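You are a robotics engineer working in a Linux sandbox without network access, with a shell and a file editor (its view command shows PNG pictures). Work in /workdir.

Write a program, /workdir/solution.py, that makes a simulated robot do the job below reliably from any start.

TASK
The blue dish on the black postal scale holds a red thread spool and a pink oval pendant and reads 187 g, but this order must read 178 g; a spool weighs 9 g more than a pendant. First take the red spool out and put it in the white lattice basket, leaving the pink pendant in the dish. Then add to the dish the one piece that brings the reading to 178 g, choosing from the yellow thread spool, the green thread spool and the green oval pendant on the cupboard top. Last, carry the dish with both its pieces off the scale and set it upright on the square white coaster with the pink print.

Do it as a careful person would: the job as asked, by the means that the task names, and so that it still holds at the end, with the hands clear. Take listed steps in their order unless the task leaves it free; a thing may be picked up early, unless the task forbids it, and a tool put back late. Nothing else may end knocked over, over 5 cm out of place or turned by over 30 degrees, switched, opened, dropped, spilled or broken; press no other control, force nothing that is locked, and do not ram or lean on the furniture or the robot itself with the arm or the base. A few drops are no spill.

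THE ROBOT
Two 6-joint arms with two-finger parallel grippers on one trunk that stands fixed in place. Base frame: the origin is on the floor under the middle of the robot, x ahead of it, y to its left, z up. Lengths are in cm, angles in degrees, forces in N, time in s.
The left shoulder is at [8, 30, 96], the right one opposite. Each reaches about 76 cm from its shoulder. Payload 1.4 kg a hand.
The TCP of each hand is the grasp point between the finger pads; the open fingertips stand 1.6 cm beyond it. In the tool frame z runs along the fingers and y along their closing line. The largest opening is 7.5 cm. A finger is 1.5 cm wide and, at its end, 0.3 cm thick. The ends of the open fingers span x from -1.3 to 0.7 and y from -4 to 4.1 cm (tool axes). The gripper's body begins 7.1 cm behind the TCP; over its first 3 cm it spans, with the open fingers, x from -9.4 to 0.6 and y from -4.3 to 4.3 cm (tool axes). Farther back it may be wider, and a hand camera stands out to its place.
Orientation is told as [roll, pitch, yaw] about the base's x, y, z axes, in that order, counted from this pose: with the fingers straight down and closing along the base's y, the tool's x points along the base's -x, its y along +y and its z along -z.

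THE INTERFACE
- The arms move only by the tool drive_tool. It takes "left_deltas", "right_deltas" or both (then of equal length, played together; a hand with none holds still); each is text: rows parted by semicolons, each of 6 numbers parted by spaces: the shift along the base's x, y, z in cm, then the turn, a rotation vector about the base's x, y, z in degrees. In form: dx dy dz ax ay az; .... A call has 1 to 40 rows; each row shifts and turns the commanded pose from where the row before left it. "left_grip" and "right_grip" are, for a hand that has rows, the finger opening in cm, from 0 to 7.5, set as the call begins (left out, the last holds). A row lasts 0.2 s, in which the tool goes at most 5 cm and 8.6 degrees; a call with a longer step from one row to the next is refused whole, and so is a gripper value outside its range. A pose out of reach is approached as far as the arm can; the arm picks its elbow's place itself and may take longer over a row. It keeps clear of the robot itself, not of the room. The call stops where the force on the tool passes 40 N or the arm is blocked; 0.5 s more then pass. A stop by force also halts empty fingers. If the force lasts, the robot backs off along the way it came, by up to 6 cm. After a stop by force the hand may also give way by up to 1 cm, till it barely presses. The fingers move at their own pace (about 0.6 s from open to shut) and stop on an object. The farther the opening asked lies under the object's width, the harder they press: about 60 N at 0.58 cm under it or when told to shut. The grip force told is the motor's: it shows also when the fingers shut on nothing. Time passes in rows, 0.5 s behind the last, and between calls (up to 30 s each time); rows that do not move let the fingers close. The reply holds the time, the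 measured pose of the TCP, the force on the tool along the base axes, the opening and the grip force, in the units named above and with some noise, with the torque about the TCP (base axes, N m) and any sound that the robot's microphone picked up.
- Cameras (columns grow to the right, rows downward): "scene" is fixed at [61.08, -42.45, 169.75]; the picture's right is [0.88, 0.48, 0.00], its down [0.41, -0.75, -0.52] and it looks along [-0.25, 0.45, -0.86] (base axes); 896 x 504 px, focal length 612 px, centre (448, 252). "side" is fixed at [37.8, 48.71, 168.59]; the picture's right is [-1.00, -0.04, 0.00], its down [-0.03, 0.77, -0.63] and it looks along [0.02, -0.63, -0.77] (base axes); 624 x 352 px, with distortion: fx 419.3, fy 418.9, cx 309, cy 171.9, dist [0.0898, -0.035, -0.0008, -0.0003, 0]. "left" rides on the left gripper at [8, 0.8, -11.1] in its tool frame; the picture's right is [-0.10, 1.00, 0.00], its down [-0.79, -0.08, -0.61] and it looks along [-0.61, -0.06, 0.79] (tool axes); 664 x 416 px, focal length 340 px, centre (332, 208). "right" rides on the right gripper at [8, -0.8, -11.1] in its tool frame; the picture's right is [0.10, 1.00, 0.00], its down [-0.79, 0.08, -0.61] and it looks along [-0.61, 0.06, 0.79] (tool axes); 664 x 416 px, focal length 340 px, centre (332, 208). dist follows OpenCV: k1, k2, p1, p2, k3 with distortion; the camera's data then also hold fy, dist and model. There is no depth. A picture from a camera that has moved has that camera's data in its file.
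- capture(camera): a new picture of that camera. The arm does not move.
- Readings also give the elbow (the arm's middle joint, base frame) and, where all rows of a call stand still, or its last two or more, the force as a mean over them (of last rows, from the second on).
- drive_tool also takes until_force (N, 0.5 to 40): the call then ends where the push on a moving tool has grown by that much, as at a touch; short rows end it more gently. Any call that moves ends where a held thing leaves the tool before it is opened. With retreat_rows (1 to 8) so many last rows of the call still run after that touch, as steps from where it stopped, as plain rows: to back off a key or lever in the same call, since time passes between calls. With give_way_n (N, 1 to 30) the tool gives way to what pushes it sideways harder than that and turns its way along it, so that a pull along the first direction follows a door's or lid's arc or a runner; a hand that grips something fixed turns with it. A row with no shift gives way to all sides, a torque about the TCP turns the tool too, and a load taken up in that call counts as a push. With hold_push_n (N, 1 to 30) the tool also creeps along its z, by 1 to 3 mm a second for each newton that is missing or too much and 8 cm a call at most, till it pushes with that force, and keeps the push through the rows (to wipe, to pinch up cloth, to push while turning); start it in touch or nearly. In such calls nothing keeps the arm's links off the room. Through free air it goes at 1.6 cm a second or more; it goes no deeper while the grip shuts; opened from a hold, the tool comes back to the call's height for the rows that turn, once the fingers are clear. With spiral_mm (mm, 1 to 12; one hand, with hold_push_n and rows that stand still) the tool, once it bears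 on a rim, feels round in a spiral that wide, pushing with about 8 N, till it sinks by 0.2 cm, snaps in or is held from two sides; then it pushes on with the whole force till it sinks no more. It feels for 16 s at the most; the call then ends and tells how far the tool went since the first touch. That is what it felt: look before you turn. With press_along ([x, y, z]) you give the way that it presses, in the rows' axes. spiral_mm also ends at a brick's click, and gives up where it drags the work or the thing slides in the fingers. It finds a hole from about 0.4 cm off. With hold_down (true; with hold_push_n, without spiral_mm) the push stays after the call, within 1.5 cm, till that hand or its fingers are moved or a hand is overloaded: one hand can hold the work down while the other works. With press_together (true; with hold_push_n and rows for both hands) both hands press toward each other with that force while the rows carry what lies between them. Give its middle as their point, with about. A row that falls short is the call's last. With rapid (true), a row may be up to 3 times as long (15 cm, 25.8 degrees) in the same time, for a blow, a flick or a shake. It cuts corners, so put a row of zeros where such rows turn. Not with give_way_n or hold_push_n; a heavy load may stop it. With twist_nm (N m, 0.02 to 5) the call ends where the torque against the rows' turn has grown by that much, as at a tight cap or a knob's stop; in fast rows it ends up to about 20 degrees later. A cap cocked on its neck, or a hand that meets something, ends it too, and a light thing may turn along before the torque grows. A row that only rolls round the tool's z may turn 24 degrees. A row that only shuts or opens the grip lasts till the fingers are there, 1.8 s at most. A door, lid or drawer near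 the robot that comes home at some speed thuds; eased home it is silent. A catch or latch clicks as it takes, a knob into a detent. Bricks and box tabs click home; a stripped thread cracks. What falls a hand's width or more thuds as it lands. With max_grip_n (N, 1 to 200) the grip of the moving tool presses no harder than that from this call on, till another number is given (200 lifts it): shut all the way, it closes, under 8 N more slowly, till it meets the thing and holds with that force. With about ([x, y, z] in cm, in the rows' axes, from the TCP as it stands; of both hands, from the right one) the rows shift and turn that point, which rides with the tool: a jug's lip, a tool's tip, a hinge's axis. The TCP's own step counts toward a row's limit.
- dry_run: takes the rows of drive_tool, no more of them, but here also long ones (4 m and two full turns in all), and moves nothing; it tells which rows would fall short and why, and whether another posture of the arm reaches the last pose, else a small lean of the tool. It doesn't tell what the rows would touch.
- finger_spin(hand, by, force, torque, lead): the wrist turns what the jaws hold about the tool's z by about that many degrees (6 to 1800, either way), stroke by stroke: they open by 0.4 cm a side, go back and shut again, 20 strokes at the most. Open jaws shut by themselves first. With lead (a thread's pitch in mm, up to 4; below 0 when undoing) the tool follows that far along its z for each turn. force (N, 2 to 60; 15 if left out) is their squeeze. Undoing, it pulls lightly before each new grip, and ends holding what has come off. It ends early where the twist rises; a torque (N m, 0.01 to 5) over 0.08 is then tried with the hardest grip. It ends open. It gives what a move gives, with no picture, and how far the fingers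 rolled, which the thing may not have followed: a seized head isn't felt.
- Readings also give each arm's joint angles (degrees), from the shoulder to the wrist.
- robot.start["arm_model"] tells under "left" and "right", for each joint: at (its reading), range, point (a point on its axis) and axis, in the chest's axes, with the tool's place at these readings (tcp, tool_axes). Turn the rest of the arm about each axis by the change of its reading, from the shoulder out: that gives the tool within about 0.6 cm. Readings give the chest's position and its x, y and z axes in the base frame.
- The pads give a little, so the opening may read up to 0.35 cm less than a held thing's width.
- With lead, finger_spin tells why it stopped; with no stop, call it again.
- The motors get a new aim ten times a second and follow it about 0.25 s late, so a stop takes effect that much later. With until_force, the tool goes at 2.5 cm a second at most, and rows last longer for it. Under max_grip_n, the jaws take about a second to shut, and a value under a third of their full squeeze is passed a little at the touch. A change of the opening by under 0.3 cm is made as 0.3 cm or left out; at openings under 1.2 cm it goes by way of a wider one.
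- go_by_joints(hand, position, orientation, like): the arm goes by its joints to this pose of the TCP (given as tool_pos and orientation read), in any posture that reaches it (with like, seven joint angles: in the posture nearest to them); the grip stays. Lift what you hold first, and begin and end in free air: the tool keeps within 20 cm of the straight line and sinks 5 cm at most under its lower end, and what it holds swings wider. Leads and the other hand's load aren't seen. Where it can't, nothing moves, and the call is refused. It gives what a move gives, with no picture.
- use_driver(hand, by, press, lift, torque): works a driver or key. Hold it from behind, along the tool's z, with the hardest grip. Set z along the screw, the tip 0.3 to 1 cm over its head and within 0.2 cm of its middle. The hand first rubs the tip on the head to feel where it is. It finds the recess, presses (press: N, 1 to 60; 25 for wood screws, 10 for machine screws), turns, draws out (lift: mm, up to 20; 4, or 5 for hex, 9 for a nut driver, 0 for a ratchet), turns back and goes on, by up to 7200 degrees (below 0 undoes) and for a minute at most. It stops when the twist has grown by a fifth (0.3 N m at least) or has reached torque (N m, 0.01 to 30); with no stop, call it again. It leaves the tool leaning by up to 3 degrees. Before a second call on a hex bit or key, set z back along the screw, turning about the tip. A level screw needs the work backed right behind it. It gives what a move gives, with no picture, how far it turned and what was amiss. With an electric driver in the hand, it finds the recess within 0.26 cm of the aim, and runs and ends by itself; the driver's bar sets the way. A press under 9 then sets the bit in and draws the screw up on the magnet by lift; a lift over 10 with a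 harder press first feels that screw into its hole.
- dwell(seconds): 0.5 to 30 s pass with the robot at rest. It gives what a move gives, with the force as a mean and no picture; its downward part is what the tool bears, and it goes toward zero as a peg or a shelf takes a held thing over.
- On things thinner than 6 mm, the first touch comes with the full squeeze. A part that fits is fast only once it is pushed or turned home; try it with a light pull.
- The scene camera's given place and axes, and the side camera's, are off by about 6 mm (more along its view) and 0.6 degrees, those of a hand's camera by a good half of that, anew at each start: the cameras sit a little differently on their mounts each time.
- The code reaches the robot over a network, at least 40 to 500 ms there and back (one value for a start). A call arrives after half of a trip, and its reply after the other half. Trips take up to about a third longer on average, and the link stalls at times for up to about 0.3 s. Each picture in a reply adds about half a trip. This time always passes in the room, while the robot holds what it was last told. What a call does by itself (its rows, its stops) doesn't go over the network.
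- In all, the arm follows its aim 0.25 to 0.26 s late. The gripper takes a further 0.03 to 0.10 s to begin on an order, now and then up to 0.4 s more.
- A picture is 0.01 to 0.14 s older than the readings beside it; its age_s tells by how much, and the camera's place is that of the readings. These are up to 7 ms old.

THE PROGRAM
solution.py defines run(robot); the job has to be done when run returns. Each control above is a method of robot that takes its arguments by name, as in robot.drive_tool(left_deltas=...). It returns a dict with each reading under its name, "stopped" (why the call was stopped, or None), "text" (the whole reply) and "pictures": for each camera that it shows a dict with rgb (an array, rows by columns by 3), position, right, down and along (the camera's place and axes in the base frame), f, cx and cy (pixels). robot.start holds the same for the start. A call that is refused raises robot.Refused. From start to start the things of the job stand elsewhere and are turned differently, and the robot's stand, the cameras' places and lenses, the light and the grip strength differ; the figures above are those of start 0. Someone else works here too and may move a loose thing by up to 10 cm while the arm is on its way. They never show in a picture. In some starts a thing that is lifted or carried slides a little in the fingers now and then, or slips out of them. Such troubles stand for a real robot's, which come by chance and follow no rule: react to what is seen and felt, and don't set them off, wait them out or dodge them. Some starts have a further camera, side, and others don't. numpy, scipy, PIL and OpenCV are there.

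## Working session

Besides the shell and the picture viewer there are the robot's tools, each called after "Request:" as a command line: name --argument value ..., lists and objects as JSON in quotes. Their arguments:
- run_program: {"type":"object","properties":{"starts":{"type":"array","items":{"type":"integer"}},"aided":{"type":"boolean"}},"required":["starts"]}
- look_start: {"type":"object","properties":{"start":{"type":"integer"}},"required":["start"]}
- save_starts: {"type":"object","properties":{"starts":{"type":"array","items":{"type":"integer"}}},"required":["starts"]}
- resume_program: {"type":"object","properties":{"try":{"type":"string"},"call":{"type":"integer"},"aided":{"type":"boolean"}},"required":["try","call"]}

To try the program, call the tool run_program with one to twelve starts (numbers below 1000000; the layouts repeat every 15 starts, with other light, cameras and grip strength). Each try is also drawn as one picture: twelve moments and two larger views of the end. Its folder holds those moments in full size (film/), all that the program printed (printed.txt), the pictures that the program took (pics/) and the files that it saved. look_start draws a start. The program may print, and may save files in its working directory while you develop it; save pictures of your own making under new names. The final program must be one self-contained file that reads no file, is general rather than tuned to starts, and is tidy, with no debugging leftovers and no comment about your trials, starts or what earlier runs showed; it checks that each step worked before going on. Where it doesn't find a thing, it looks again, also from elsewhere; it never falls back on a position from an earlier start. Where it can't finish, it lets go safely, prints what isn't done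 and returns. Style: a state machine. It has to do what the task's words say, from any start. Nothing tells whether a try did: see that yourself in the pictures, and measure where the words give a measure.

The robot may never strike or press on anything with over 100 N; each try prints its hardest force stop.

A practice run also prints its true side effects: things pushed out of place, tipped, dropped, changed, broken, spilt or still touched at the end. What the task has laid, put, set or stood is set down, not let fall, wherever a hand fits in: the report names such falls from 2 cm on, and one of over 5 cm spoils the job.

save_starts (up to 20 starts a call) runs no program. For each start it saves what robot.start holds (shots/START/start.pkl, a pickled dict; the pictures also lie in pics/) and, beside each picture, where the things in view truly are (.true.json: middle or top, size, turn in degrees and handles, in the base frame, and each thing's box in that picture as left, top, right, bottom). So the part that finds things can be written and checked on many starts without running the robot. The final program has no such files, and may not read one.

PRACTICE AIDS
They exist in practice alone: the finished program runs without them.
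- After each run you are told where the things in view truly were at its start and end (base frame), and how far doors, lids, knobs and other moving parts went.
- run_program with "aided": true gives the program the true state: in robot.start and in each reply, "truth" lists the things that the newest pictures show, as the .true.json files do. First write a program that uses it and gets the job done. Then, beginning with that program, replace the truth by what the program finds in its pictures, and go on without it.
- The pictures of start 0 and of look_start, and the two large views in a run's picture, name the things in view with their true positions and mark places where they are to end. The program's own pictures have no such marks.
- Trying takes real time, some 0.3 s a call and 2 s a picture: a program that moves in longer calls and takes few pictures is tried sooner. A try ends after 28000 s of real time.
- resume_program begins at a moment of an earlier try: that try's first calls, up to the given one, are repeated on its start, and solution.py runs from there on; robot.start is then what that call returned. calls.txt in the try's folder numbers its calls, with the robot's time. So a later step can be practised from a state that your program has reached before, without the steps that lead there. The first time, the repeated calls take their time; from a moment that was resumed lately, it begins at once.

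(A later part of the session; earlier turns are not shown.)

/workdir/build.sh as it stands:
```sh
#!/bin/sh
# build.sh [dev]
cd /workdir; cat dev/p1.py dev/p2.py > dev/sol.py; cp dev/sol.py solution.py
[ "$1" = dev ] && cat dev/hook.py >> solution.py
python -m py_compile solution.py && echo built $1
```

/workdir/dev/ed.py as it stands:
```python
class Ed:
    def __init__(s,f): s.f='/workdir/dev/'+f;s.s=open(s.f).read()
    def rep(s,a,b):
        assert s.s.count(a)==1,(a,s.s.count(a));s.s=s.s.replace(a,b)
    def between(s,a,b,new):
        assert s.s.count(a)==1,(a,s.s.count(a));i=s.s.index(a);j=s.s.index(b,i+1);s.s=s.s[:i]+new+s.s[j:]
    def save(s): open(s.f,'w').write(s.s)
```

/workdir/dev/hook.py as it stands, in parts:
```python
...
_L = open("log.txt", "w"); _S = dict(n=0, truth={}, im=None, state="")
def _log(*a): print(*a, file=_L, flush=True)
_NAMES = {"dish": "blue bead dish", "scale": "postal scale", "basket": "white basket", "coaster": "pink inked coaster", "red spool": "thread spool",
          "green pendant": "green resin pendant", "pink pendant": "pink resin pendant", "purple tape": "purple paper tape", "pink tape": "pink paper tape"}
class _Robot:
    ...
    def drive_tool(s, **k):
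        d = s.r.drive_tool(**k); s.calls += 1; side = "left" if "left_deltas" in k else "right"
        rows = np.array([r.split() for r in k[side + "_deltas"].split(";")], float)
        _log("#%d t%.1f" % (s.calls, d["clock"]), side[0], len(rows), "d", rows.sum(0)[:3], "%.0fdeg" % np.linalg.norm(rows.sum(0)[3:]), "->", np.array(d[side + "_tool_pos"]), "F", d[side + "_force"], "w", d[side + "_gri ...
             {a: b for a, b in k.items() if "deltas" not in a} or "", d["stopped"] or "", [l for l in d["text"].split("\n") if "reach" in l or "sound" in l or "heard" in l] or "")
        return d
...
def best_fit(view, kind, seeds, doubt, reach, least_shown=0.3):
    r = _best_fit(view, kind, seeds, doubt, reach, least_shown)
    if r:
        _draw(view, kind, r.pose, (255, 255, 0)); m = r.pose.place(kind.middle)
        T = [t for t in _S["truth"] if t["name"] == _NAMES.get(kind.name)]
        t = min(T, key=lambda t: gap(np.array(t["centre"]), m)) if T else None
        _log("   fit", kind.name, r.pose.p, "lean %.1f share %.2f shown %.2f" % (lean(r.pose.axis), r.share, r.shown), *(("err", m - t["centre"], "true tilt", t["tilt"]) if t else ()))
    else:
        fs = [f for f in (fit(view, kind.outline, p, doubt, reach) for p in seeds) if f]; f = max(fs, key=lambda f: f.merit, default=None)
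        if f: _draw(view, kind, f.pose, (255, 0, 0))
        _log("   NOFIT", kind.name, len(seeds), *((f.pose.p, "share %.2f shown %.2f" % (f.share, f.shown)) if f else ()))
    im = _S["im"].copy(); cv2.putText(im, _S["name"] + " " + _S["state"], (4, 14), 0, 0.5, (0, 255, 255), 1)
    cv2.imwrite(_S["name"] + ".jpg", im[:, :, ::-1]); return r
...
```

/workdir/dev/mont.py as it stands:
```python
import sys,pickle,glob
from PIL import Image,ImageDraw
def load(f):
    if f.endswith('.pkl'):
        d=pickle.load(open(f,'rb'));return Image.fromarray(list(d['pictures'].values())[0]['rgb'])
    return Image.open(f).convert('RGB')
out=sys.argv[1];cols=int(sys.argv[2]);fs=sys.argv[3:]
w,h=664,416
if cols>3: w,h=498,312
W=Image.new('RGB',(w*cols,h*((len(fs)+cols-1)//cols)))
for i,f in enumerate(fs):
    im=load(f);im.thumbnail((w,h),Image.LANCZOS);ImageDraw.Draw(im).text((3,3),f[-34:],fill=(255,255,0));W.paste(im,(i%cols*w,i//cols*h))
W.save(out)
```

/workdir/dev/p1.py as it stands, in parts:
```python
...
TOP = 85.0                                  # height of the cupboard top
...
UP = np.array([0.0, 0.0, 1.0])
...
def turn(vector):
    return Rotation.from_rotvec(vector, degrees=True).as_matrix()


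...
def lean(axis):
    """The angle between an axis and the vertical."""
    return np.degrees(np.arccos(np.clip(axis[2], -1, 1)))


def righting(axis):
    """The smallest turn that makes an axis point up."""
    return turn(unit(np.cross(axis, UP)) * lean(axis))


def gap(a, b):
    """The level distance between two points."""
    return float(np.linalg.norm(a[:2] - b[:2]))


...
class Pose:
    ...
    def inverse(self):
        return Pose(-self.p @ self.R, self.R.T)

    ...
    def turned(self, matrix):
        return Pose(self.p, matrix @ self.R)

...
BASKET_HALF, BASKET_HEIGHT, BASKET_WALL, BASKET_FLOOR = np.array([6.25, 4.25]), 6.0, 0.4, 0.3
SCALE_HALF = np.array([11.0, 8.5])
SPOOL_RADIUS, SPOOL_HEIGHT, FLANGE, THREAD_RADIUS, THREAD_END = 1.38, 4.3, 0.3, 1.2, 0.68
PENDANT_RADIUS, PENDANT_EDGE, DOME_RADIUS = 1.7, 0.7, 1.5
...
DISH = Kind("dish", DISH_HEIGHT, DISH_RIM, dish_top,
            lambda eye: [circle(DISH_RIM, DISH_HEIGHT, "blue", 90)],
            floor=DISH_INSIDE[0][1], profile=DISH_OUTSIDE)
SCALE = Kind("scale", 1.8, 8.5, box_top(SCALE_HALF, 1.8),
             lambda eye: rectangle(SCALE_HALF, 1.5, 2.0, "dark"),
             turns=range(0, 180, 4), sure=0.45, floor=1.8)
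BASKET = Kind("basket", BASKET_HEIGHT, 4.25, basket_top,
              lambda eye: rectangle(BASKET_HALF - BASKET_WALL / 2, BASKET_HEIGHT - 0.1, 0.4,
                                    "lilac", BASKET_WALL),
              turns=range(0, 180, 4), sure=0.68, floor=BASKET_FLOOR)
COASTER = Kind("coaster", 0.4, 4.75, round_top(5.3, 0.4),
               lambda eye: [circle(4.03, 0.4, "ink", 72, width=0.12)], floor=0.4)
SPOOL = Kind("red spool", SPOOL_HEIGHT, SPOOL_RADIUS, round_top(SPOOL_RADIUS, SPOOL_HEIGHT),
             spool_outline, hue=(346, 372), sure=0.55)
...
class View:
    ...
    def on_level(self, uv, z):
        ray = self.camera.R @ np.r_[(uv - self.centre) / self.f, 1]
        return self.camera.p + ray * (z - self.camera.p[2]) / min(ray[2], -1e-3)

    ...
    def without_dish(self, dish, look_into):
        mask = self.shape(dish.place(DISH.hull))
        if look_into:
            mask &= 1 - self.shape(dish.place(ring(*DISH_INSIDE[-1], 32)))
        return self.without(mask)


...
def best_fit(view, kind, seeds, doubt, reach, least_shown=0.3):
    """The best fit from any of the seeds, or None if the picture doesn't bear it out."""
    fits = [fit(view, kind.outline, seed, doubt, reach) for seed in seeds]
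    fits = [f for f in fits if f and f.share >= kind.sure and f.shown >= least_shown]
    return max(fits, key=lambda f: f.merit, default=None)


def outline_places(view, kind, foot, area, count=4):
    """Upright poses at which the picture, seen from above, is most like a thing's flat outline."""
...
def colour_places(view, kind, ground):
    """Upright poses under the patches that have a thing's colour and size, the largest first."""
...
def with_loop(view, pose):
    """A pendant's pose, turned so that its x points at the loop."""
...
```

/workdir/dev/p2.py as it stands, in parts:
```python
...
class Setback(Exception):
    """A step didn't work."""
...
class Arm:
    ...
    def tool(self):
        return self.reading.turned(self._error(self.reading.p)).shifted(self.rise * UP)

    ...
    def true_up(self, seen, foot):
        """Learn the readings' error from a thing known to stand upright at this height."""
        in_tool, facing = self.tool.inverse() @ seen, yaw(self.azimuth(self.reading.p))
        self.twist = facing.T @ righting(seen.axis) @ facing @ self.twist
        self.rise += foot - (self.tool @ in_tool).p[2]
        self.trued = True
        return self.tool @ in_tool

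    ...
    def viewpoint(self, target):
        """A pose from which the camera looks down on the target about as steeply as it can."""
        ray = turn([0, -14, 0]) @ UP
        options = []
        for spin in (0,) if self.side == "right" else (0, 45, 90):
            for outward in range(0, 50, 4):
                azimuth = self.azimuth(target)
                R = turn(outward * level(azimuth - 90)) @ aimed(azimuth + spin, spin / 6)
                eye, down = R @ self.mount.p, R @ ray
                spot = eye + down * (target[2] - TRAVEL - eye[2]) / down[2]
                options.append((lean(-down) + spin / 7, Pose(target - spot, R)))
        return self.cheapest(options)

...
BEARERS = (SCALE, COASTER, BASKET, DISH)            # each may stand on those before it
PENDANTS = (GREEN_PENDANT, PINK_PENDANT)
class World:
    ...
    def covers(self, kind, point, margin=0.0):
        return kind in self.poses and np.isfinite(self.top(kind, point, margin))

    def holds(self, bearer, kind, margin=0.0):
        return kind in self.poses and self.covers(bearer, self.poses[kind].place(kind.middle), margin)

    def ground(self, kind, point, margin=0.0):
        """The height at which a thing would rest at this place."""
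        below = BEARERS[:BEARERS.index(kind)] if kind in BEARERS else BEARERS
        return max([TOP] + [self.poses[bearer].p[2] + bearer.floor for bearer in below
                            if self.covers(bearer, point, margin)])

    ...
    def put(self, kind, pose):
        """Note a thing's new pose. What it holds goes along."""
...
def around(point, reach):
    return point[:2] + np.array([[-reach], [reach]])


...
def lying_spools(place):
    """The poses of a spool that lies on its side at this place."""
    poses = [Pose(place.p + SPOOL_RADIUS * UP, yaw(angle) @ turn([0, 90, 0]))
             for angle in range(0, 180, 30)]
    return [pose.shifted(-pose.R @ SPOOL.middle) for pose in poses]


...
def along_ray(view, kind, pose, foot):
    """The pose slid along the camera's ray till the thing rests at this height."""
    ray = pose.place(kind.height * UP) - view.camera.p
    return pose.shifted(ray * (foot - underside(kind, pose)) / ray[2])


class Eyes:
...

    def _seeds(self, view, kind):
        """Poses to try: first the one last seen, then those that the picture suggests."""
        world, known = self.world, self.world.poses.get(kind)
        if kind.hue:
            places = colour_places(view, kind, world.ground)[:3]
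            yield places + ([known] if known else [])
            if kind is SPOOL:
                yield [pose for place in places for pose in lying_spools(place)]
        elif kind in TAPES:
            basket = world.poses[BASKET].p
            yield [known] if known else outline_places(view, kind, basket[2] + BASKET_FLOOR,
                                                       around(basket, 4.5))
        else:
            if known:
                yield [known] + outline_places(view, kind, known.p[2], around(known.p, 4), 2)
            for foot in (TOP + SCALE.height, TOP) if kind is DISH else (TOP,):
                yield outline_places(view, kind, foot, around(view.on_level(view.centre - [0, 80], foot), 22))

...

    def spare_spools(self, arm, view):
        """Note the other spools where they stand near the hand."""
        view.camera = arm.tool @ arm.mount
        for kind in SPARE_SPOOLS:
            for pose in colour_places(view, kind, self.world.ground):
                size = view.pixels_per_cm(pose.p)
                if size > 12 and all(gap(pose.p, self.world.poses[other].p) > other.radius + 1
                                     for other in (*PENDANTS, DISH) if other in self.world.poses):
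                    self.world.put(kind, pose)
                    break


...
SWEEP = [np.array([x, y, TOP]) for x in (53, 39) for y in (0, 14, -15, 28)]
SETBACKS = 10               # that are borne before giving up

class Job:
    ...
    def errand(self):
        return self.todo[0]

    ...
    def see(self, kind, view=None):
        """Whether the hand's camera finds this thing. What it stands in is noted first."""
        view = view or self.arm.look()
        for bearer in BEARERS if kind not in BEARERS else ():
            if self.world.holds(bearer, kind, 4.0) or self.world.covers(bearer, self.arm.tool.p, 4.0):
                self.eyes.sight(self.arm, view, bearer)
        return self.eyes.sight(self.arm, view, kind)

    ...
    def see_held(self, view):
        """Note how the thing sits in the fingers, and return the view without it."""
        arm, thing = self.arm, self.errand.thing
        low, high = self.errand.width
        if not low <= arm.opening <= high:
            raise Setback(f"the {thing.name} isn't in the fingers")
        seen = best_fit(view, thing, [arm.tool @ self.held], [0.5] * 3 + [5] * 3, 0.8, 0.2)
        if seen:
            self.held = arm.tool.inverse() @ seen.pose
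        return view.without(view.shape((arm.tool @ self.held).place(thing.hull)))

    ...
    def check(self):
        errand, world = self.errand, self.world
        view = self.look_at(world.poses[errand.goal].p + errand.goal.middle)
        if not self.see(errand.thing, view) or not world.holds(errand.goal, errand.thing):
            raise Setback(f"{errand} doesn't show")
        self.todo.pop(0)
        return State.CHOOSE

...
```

```bash
cd /workdir; python - <<'E'
import sys;sys.path.insert(0,'/workdir/dev')
from ed import Ed
e=Ed('p1.py')
e.rep('= 1.38, 4.3, 0.3, 1.2, 0.68','= 1.4, 4.3, 0.3, 1.22, 0.68')
e.save()
e=Ed('p2.py')
e.rep('ray = turn([0, -14, 0]) @ UP','ray = turn([0, -21, 0]) @ UP')
e.between('    def _seeds(','    def spare_spools','''    def _large_fit(self, view, kind, trued, least_shown):
        """Fit a large thing where it was last seen or, failing that, anywhere in the picture."""
        known = self.world.poses.get(kind)
        tilt, rise = (1.5, 0.5) if trued else (4.0, 1.2)
        searches = [(known.p[2], around(known.p, 4))] if known else []
        searches += [(foot, around(view.on_level(view.centre - [0, 80], foot), 22))
                     for foot in ((TOP + SCALE.height, TOP) if kind is DISH else (TOP,))]
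        for k, (foot, area) in enumerate(searches):
            near = bool(known) and k == 0
            seen = best_fit(view, kind, [known] * near + outline_places(view, kind, foot, area),
                            [2, 2, rise, tilt, tilt, 10], 0.8, least_shown if near else 0.55)
            if seen:
                return seen
        return None

    def _small_fit(self, view, kind, least_shown):
        """Fit a small thing that rests flat or, failing that, in any way."""
        world, known = self.world, self.world.poses.get(kind)
        if kind.hue:
            places = colour_places(view, kind, world.ground)[:3]
        else:
            basket = world.poses[BASKET].p
            places = outline_places(view, kind, basket[2] + BASKET_FLOOR, around(basket, 4.5))
        places += [known] if known else []
        tries = [(places, 0.15, 1.0)]
        if kind is SPOOL:
            tries.append(([pose for place in places for pose in lying_spools(place)], 0.3, 4.0))
        if kind.hue:
            tries.append((places, 1.0, 12.0))
        for seeds, rise, tilt in tries:
            seen = best_fit(view, kind, seeds, [2, 2, rise, tilt, tilt, 20], 0.7, least_shown)
            if seen:
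                return seen
        return None

    def sight(self, arm, view, kind, least_shown=0.45):
        """Find a thing in a hand's view and note it. A large one also trues the arm."""
        world = self.world
        view.camera = arm.tool @ arm.mount
        if kind not in (DISH, COASTER) and DISH in world.poses:
            view = view.without_dish(world.poses[DISH], look_into=kind not in BEARERS)
        if kind in BEARERS:
            seen = self._large_fit(view, kind, arm.trued, least_shown)
        else:
            seen = self._small_fit(view, kind, least_shown)
        if not seen:
            return False
        pose = seen.pose
        if kind in BEARERS:
            feet = [world.ground(kind, pose.p, margin) for margin in (-1.5, 1.5)]
            foot = min(feet, key=lambda z: abs(z - pose.p[2]))
            if kind is not SCALE and seen.shown > 0.55:
                pose = arm.true_up(pose, foot)
            else:
                pose = along_ray(view, kind, pose.turned(righting(pose.axis)), foot)
        elif lean(pose.axis) < 5:
            pose = pose.turned(righting(pose.axis))
        world.put(kind, with_loop(view, pose) if kind in PENDANTS else pose)
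        return True

    def in_goal(self, view, errand):
        """Whether a patch of the thing's colour shows inside its goal."""
        return any(self.world.covers(errand.goal, place.p)
                   for place in colour_places(view, errand.thing, self.world.ground))

''')
e.rep('''        for bearer in BEARERS if kind not in BEARERS else ():
            if self.world.holds(bearer, kind, 4.0) or self.world.covers(bearer, self.arm.tool.p, 4.0):
                self.eyes.sight(self.arm, view, bearer)
''','''        for bearer in (DISH, BASKET, SCALE) if kind not in BEARERS else ():
            if self.world.holds(bearer, kind, 4.0 if bearer is SCALE else 0.0):
                self.eyes.sight(self.arm, view, bearer)
                break
''')
e.rep('''        seen = best_fit(view, thing, [arm.tool @ self.held], [0.5] * 3 + [5] * 3, 0.8, 0.2)
        if seen:
            self.held = arm.tool.inverse() @ seen.pose
''','''        for shift, tilt, reach in ((0.5, 5, 0.8),) if thing is DISH else ((0.03, 0.5, 0.15), (0.5, 8, 0.8)):
            seen = best_fit(view, thing, [arm.tool @ self.held], [shift] * 3 + [tilt] * 3, reach, 0.2)
            if seen:
                self.held = arm.tool.inverse() @ seen.pose
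                break
''')
e.rep('''        if not self.see(errand.thing, view) or not world.holds(errand.goal, errand.thing):
            raise Setback(f"{errand} doesn't show")
''','''        if errand.thing is DISH:
            done = self.see(DISH, view) and gap(world.poses[DISH].p, world.poses[COASTER].p) < 1.5
        else:
            done = self.see(errand.goal, view) and self.eyes.in_goal(view, errand)
        if not done:
            raise Setback(f"{errand} doesn't show")
''')
e.rep('SETBACKS = 10 ','SETBACKS = 2 ')
e.save()
e=Ed('hook.py')
e.rep('''        rows = np.array([r.split() for r in k[side + "_deltas"].split(";")], float)
''','''        rows = np.array([r.split() for r in k[side + "_deltas"].split(";")], float)
        _D.append((side, rows, k, d)); pickle.dump(({a: b for a, b in s.start.items() if a != "pictures"}, _D), open("drives.pkl", "wb"))
''')
e.rep('def _log(*a)','_D = []\ndef _log(*a)')
e.save()
E
./build.sh dev
```

```text
built dev
```

Request:
run_program --starts '[0]' --aided true

```text
start 0: the program ran to its end; ended at 133 s after 115 calls; force stops 0; side effects: none; picture: runs/005_start0/film.png
truly, at the start (base frame, cm): thread spool middle [52.2, -2.8, 89.3], turned -94.0 degrees; white basket middle [47.0, -21.0, 88.0], turned -90.0 degrees; green resin pendant middle [39.7, 12.0, 85.4], turned 100.0 degrees; blue bead dish middle [52.6, -1.0, 89.3], turned -90.0 degrees; pink inked coaster middle [60.9, 17.8, 85.2], turned -80.0 degrees; thread spool middle [41.0, 23.0, 87.1], turned -90.0 degrees; pink paper tape middle [47.8, -23.5, 86.0], turned -141.0 degrees; thread spool middle [59.0, 31.0, 87.1], turned -90.0 degrees; purple paper tape middle [45.8, -17.7, 86.8], turned -141.0 degrees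; postal scale tare button middle [42.2, -6.5, 86.9], slid to -0.0 (shut 0.0, open 0.2); postal scale middle [50.8, -1.0, 85.9], turned -90.0 degrees; pink resin pendant middle [54.1, -0.7, 87.6], turned -87.0 degrees; sponge middle [65.0, -25.0, 86.6]; desk lamp middle [58.9, -39.0, 107.8], turned -90.0 degrees; tags drawer middle [76.2, 31.0, 87.4], slid to 0.0 (shut 0.0, open 11.0); charms drawer middle [76.2, 31.0, 94.3], slid to 0.0 (shut 0.0, open 11.0)
truly, at the end (base frame, cm): thread spool middle [49.5, -20.0, 87.4], turned -124.0 degrees; white basket middle [47.0, -21.0, 88.0], turned -90.0 degrees; green resin pendant middle [58.4, 19.0, 86.5], turned 111.0 degrees; blue bead dish middle [59.6, 18.2, 87.9], turned -90.0 degrees; pink inked coaster middle [60.9, 17.8, 85.2], turned -80.0 degrees; thread spool middle [41.0, 23.0, 87.1], turned -90.0 degrees; purple paper tape middle [45.8, -17.7, 86.8], turned -141.0 degrees; pink paper tape middle [47.8, -23.5, 86.0], turned -141.0 degrees; postal scale tare button middle [42.2, -6.5, 86.9], slid to -0.0 (shut 0.0, open 0.2); thread spool middle [59.0, 31.0, 87.1], turned -90.0 degrees; postal scale middle [50.8, -1.0, 85.9], turned -90.0 degrees; desk lamp middle [58.9, -39.0, 107.8], turned -90.0 degrees; sponge middle [65.0, -25.0, 86.6]; pink resin pendant middle [61.3, 18.5, 86.1], turned -87.0 degrees; resin lamp start key middle [61.8, 61.0, 94.0], slid to -0.0 (shut 0.0, open 0.2); desk lamp switch middle [66.1, -43.7, 87.2], slid to -0.0 (shut 0.0, open 0.2)
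truly, parts that move: postal scale tare button slides from 0 (shut) to 2 (open) mm: -0 at the start, -0 to -0 on the way, -0 at the end; tags drawer slides from 0 (shut) to 110 (open) mm: 0 at the start, 0 to 0 on the way, 0 at the end; charms drawer slides from 0 (shut) to 110 (open) mm: 0 at the start, 0 to 0 on the way, 0 at the end; erasers drawer slides from 0 (shut) to 110 (open) mm: 0 at the start, 0 to 0 on the way, 0 at the end; tape drawer slides from 0 (shut) to 110 (open) mm: 0 at the start, 0 to 0 on the way, 0 at the end; resin lamp start key slides from 0 (shut) to 2 (open) mm: -0 at the start, -0 to -0 on the way, -0 at the end; desk lamp switch slides from 0 (shut) to 2 (open) mm: -0 at the start, -0 to -0 on the way, -0 at the end; glue remover spray trigger turns from 0 (shut) to 20 (open) degrees: -0 at the start, -0 to -0 on the way, -0 at the end
```

```bash
cd /workdir; awk '/== inspect the green/{f=1} f' runs/005_start0/log.txt | grep -v "capture" | cut -c1-160 | sed "s/{'until_force': 10.0}/U/; s/ true tilt/ tt/"; cd runs/005_start0; python ../../dev/mont.py ../../pics/a.png 4 $(ls v*left.jpg | tail -16)
```

```text
== inspect the green pendant in the dish cpu 4.0
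#43 t52.5 l 19 d [ 22.41 -35.61  -0.39] 57deg -> [48.34  1.72 98.42] F [-6.5, 5.1, -2.7] w 7.49 0.0 {'left_grip': 7.5}  
   fit dish [52.75 -2.38 88.03] lean 3.9 share 1.00 shown 0.94 err [ 0.03 -1.25  1.27] tt 0
   twist [ 0.97  3.73 -0.  ] rise -0.85
   fit pink pendant [53.81 -1.09 87.16] lean 0.6 share 0.89 shown 1.00 err [-0.29 -0.39 -0.09] tt 0
== approach the green pendant in the dish cpu 4.2
   plan grasp [39.47 12.44 86.68] heading -28 az -28 lean 8
#45 t54.7 l 7 d [-8.9  10.75  0.44] 18deg -> [39.57 12.07 98.15] F [7.3, -4.2, 2.3] w 5.4 0.1 {'left_grip': 5.4}  
   fit scale [50.64 -1.51 84.59] lean 0.3 share 0.99 shown 0.68 err [-0.16 -0.5  -0.41] tt 0
   fit green pendant [39.52 11.08 84.98] lean 0.5 share 0.97 shown 1.00 err [-0.19 -0.92 -0.07] tt 0
   plan grasp [39.38 11.19 86.66] heading -39 az -29 lean 8
== take the green pendant in the dish cpu 4.5
#47 t56.8 l 6 d [-0.21 -0.86 -8.11] 11deg -> [39.28 11.56 90.71] F [1.1, 0.4, 2.0] w 5.4 0.1   
#48 t57.5 l 1 d [ 0.1  -0.37 -0.7 ] 1deg -> [39.25 11.28 89.84] F [-0.8, 0.6, 0.0] w 5.4 0.0   
   NOFIT scale 5 [50.16 -1.51 85.02] share 1.00 shown 0.27
   NOFIT scale 4 [46.76 10.95 85.07] share 0.20 shown 0.42
   fit green pendant [39.29 10.85 84.97] lean 0.2 share 0.86 shown 1.00 err [-0.41 -1.14 -0.08] tt 0
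#50 t58.8 l 1 d [-0.13 -0.32  0.17] 0deg -> [39.12 10.97 89.9 ] F [-7.0, 4.5, -1.1] w 5.4 0.2   
#51 t59.8 l 2 d [ 0.03 -0.01 -1.2 ] 1deg -> [39.47 10.68 89.13] F [0.4, 0.2, 2.2] w 5.4 0.1   
#52 t61.4 l 5 d [-0.32  0.28 -1.63] 0deg -> [38.85 10.99 87.33] F [2.5, -1.0, 1.2] w 5.4 0.0 U  
   NOFIT scale 5 [46.42 -3.92 85.02] share 0.88 shown 0.27
   NOFIT scale 4 [48.77 -1.34 85.04] share 0.90 shown 0.27
   fit green pendant [39.28 10.85 84.92] lean 0.1 share 0.85 shown 1.00 err [-0.42 -1.15 -0.13] tt 0
#54 t63.2 l 1 d [0. 0. 0.] 0deg -> [38.86 10.99 87.31] F [-0.7, 0.0, 2.1] w 3.24 59.8 {'left_grip': 0.0}  
#55 t64.6 l 4 d [0.  0.  2.5] 0deg -> [38.61 11.12 88.64] F [0.7, 0.6, -2.3] w 3.24 60.3   
   fit green pendant [38.86 10.86 86.19] lean 2.3 share 0.67 shown 0.85 err [-0.43 -1.15 -0.06] tt 2
== carry the green pendant in the dish cpu 5.3
   plan release [50.89  0.17 89.18] heading -49 az -34 lean 23 held [-0.17 -0.02  1.63] [ -10.31    3.97 -135.1 ] foot [-0.8   1.46  0.95]
#57 t66.7 l 5 d [0.   0.   7.45] 0deg -> [38.74 11.12 96.37] F [0.3, 0.5, -1.8] w 3.24 60.0   
#58 t69.5 l 11 d [ 12.63 -11.83  -0.29] 22deg -> [51.51 -0.67 97.02] F [-7.6, 5.9, -3.1] w 3.24 59.7   
#59 t70.2 l 1 d [-0.14 -0.04 -0.94] 2deg -> [51.36 -0.81 96.17] F [1.6, -1.0, 0.6] w 3.24 59.9   
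   fit green pendant [52.07 -1.43 93.97] lean 17.6 share 0.76 shown 0.86 err [-0.62 -1.17  0.51] tt 19
   fit dish [52.35 -1.93 86.99] lean 0.1 share 1.00 shown 0.79 err [-0.24 -0.93  0.24] tt 0
   twist [ 0.96  3.67 -0.  ] rise -1.04
   fit pink pendant [53.95 -1.24 87.1 ] lean 0.3 share 0.88 shown 1.00 err [-0.15 -0.54 -0.15] tt 0
   plan release [50.96  0.1  89.13] heading -49 az -34 lean 24 held [-0.17 -0.02  1.65] [ -11.14    4.21 -135.05] foot [-0.8   1.46  0.89]
== set_down the green pendant in the dish cpu 6.3
#61 t71.8 l 2 d [0.02 0.05 0.  ] 3deg -> [51.48 -0.83 95.95] F [-10.1, 6.5, -4.1] w 3.24 59.7   
#62 t72.9 l 3 d [-0.04  0.05 -2.13] 0deg -> [51.44 -0.72 92.94] F [10.0, -7.1, 2.8] w 3.24 60.2   
#63 t73.7 l 1 d [ 0.   -0.06  0.88] 1deg -> [51.24 -0.65 93.56] F [4.8, -3.0, 1.1] w 3.24 60.0   
#64 t74.5 l 1 d [ 0.2  -0.13  0.26] 1deg -> [51.46 -0.77 94.14] F [-2.1, 2.2, -2.7] w 3.24 59.5   
#65 t75.4 l 1 d [-0.02 -0.01 -0.32] 0deg -> [51.53 -0.85 93.94] F [-6.2, 3.6, -3.4] w 3.24 59.1   
   fit green pendant [52.22 -1.45 91.44] lean 15.2 share 0.77 shown 0.86 err [-0.46 -1.2   0.28] tt 17
   fit dish [52.44 -1.91 86.73] lean 0.2 share 1.00 shown 0.81 err [-0.16 -0.9  -0.02] tt 0
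   twist [1.15 3.77 0.01] rise -0.97
   fit pink pendant [54.02 -1.17 87.1 ] lean 0.3 share 0.90 shown 0.97 err [-0.08 -0.47 -0.15] tt 0
   plan release [50.49 -0.73 89.16] heading -30 az -35 lean 25 held [-0.18 -0.01  1.67] [ -11.57    4.45 -135.02] foot [-1.22  0.7   0.92]
#67 t79.8 l 16 d [-1.1   0.14 -0.18] 20deg -> [50.28 -0.82 93.36] F [7.3, -5.9, 1.2] w 3.24 60.0   
#68 t80.5 l 1 d [0.21 0.09 0.39] 1deg -> [50.56 -0.76 93.95] F [7.3, -5.6, 2.0] w 3.24 60.5   
#69 t81.5 l 1 d [-0.07  0.03 -0.2 ] 0deg -> [50.57 -0.82 93.93] F [10.0, -7.0, 3.9] w 3.24 59.7   
#70 t82.3 l 1 d [-0.08  0.09 -0.18] 0deg -> [50.35 -0.66 93.26] F [5.1, -3.5, 0.5] w 3.24 59.9   
#71 t83.0 l 1 d [ 0.14 -0.07  0.49] 0deg -> [50.48 -0.71 93.94] F [-2.7, 1.3, -2.3] w 3.24 59.2   
#72 t83.8 l 1 d [ 0.01 -0.02 -0.19] 0deg -> [50.5  -0.69 93.97] F [6.8, -4.2, 1.2] w 3.24 59.7   
#73 t85.0 l 3 d [-0.01 -0.04 -1.92] 0deg -> [50.41 -0.72 91.76] F [6.0, -4.4, 1.9] w 3.24 60.3   
#74 t86.5 l 5 d [ 0.08 -0.01 -1.64] 0deg -> [50.57 -0.78 90.46] F [3.3, -2.1, 1.7] w 3.24 59.9 U  
#75 t87.3 l 1 d [-0.08  0.05 -0.34] 0deg -> [50.62 -0.8  90.48] F [10.1, -7.8, 2.8] w 3.24 60.1 U  
#76 t88.3 l 2 d [-0.13  0.07 -0.36] 1deg -> [50.6  -0.8  90.43] F [6.0, -4.9, 2.2] w 3.24 59.8 U  
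#77 t89.2 l 1 d [0. 0. 0.] 0deg -> [50.58 -0.82 90.41] F [2.1, -1.7, 1.5] w 4.22 0.1 {'left_grip': 4.2}  
#78 t90.6 l 4 d [0.  0.  2.5] 0deg -> [50.5  -0.67 92.88] F [-5.9, 3.1, -2.1] w 4.22 0.1   
#79 t92.0 l 4 d [0.   0.   6.09] 3deg -> [50.49 -0.72 98.89] F [-10.5, 7.0, -5.8] w 4.22 0.0   
== check the green pendant in the dish cpu 6.9
#80 t93.0 l 2 d [-1.44  0.62  0.08] 6deg -> [49.28  0.19 99.16] F [-8.9, 6.8, -4.5] w 7.49 0.0 {'left_grip': 7.5}  
   fit dish [52.36 -1.81 86.72] lean 0.3 share 0.99 shown 1.00 err [-0.24 -0.82 -0.03] tt 0
   twist [ 0.89  3.6  -0.  ] rise -0.90
== choose the dish on the coaster cpu 7.0
== inspect the dish on the coaster cpu 7.0
#82 t95.7 l 10 d [ 5.03 19.63 -0.23] 23deg -> [53.93 19.38 98.84] F [-10.8, 2.6, -5.5] w 7.49 0.0 {'left_grip': 7.5}  
   fit coaster [60.9  17.72 84.79] lean 0.5 share 1.00 shown 1.00 err [ 0.   -0.08 -0.21] tt 0
   twist [ 0.64  3.14 -0.01] rise -0.75
== approach the dish on the coaster cpu 7.1
   plan grasp [48.82  2.55 90.72] heading 35 az -33 lean 22
#84 t98.8 l 12 d [ -5.17 -16.82  -0.1 ] 50deg -> [48.9   2.86 97.88] F [-2.8, 2.7, -1.8] w 4.01 0.0 {'left_grip': 4.0}  
   fit dish [52.31 -1.83 86.99] lean 0.2 share 1.00 shown 0.77 err [-0.3  -0.83  0.24] tt 0
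   twist [ 0.53  3.32 -0.01] rise -0.92
   plan grasp [48.73  2.6  90.72] heading 35 az -33 lean 22
== take the dish on the coaster cpu 7.2
#86 t99.9 l 2 d [-0.16 -0.21 -2.71] 1deg -> [48.73  2.68 95.05] F [6.7, -2.8, 1.8] w 4.01 0.1   
   fit dish [52.31 -1.9  86.84] lean 0.3 share 0.91 shown 0.91 err [-0.3  -0.9   0.09] tt 0
   twist [ 0.41  3.58 -0.01] rise -0.94
#88 t101.1 l 1 d [-0.01 -0.11  0.16] 1deg -> [48.71  2.57 95.29] F [9.6, -5.1, 2.2] w 4.01 0.1   
#89 t102.1 l 2 d [ 0.03 -0.04 -1.81] 0deg -> [48.8   2.47 93.63] F [5.2, -2.5, 1.3] w 4.01 0.1   
#90 t103.9 l 6 d [-0.06  0.06 -1.97] 0deg -> [48.78  2.54 91.79] F [3.0, -1.2, 0.7] w 4.01 0.1 U  
#91 t104.6 l 1 d [-0.04 -0.01 -0.13] 0deg -> [48.73  2.53 91.78] F [1.2, -1.0, 0.3] w 4.01 0.2 U  
#92 t105.4 l 1 d [ 0.01  0.   -0.12] 0deg -> [48.73  2.53 91.77] F [-1.9, 0.2, 0.1] w 4.01 0.0 U  
   fit dish [52.44 -1.78 86.72] lean 0.2 share 0.82 shown 0.86 err [-0.17 -0.78 -0.03] tt 0
   twist [ 0.22  3.74 -0.02] rise -0.85
#94 t106.5 l 1 d [0. 0. 0.] 0deg -> [48.46  2.67 91.63] F [-2.3, 0.0, -0.5] w 0.43 59.9 {'left_grip': 0.0}  
#95 t107.9 l 4 d [0. 0. 2.] 0deg -> [48.03  2.95 92.86] F [-4.2, 2.3, -3.5] w 0.43 59.9   
   fit dish [52.16 -1.64 87.8 ] lean 1.1 share 0.82 shown 0.76 err [ 0.23 -1.   -0.15] tt 1
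== carry the dish on the coaster cpu 7.5
   plan release [56.92 22.13 89.71] heading 36 az -9 lean 19 held [ 0.75 -4.99  5.47] [-7.02 18.22 36.91] foot [0.  0.  0.4]
#97 t108.8 l 1 d [0.   0.   0.62] 1deg -> [48.15  2.93 94.09] F [-7.7, 6.0, -5.0] w 0.43 59.9   
#98 t109.5 l 1 d [-0.13 -0.01 -0.63] 1deg -> [48.1   2.93 93.45] F [-4.6, 2.8, -2.5] w 0.43 60.0   
#99 t114.7 l 23 d [ 8.82 19.2   0.01] 2deg -> [56.82 21.85 93.36] F [-10.1, 0.0, -4.4] w 0.43 60.1   
   fit dish [60.76 17.42 88.22] lean 0.6 share 0.85 shown 0.76 err [ 0.37 -0.26 -0.43] tt 1
   fit coaster [60.9  17.69 84.91] lean 0.1 share 1.00 shown 0.44 err [-0.   -0.11 -0.09] tt 0
   plan release [56.91 22.11 89.66] heading 36 az -9 lean 19 held [ 0.84 -4.87  5.34] [-6.53 18.58 36.81] foot [0.  0.  0.4]
== set_down the dish on the coaster cpu 7.6
#101 t115.6 l 1 d [0.05 0.26 0.  ] 1deg -> [56.88 22.07 93.36] F [-4.2, -0.7, -2.0] w 0.43 60.4   
#102 t116.6 l 2 d [ 0.03  0.04 -1.35] 0deg -> [56.88 22.07 91.81] F [2.9, 0.2, -0.7] w 0.43 59.9   
   fit dish [60.99 17.51 86.5 ] lean 0.0 share 0.82 shown 0.74 err [ 0.59 -0.39 -0.55] tt 1
   fit coaster [60.59 17.59 85.32] lean 0.5 share 0.79 shown 0.33 err [-0.31 -0.21  0.32] tt 0
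   plan release [56.79 22.1  89.82] heading 36 az -9 lean 19 held [ 0.74 -5.06  5.54] [-6.46 18.1  36.84] foot [0.  0.  0.4]
#104 t117.5 l 1 d [-0.1   0.06  0.4 ] 0deg -> [56.74 22.12 91.67] F [5.5, -0.5, -0.3] w 0.43 60.2   
#105 t118.2 l 1 d [ 0.05 -0.02  0.5 ] 0deg -> [56.73 22.09 91.69] F [0.9, 0.1, -2.7] w 0.43 59.9   
#106 t119.0 l 1 d [0.06 0.01 0.48] 0deg -> [56.67 22.18 91.92] F [-5.2, 0.2, -6.1] w 0.43 60.1   
#107 t119.8 l 1 d [ 0.12 -0.08  0.25] 0deg -> [56.72 22.13 92.08] F [2.1, 0.0, -2.2] w 0.43 59.9   
#108 t120.5 l 1 d [ 0.07 -0.03 -0.7 ] 0deg -> [57.05 22.15 92.06] F [8.0, -1.0, -0.8] w 0.43 60.3   
#109 t122.1 l 4 d [-0.26 -0.05 -1.39] 1deg -> [56.21 22.26 90.51] F [-4.1, 0.4, -2.0] w 0.43 59.9 U stopped in row 4 (left hand): the force 
#110 t123.0 l 1 d [0. 0. 0.] 0deg -> [56.55 22.16 90.94] F [-2.8, 0.3, -1.4] w 3.53 0.0 {'left_grip': 3.5}  
#111 t124.8 l 6 d [0.  0.  3.5] 0deg -> [56.74 22.11 94.69] F [-7.1, 1.1, -2.1] w 3.53 0.1   
#112 t126.0 l 3 d [0.   0.   4.16] 0deg -> [56.8  22.15 99.04] F [-10.3, 1.9, -4.1] w 3.53 0.1   
== check the dish on the coaster cpu 7.7
#113 t129.0 l 12 d [-2.41 -3.54 -0.19] 49deg -> [54.45 18.68 97.98] F [12.9, -2.5, 4.6] w 7.49 0.0 {'left_grip': 7.5}  
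   fit dish [59.72 17.69 85.12] lean 0.1 share 1.00 shown 0.96 err [ 0.11 -0.51 -0.23] tt 0
   twist [ 0.18  3.79 -0.02] rise -0.56
== choose  cpu 7.8
== finish  cpu 7.8
#115 t132.9 l 16 d [-28.73  18.53   0.58] 34deg -> [25.98 37.07 99.26] F [2.5, -0.3, 1.2] w 7.49 0.0 {'left_grip': 7.5}  
```

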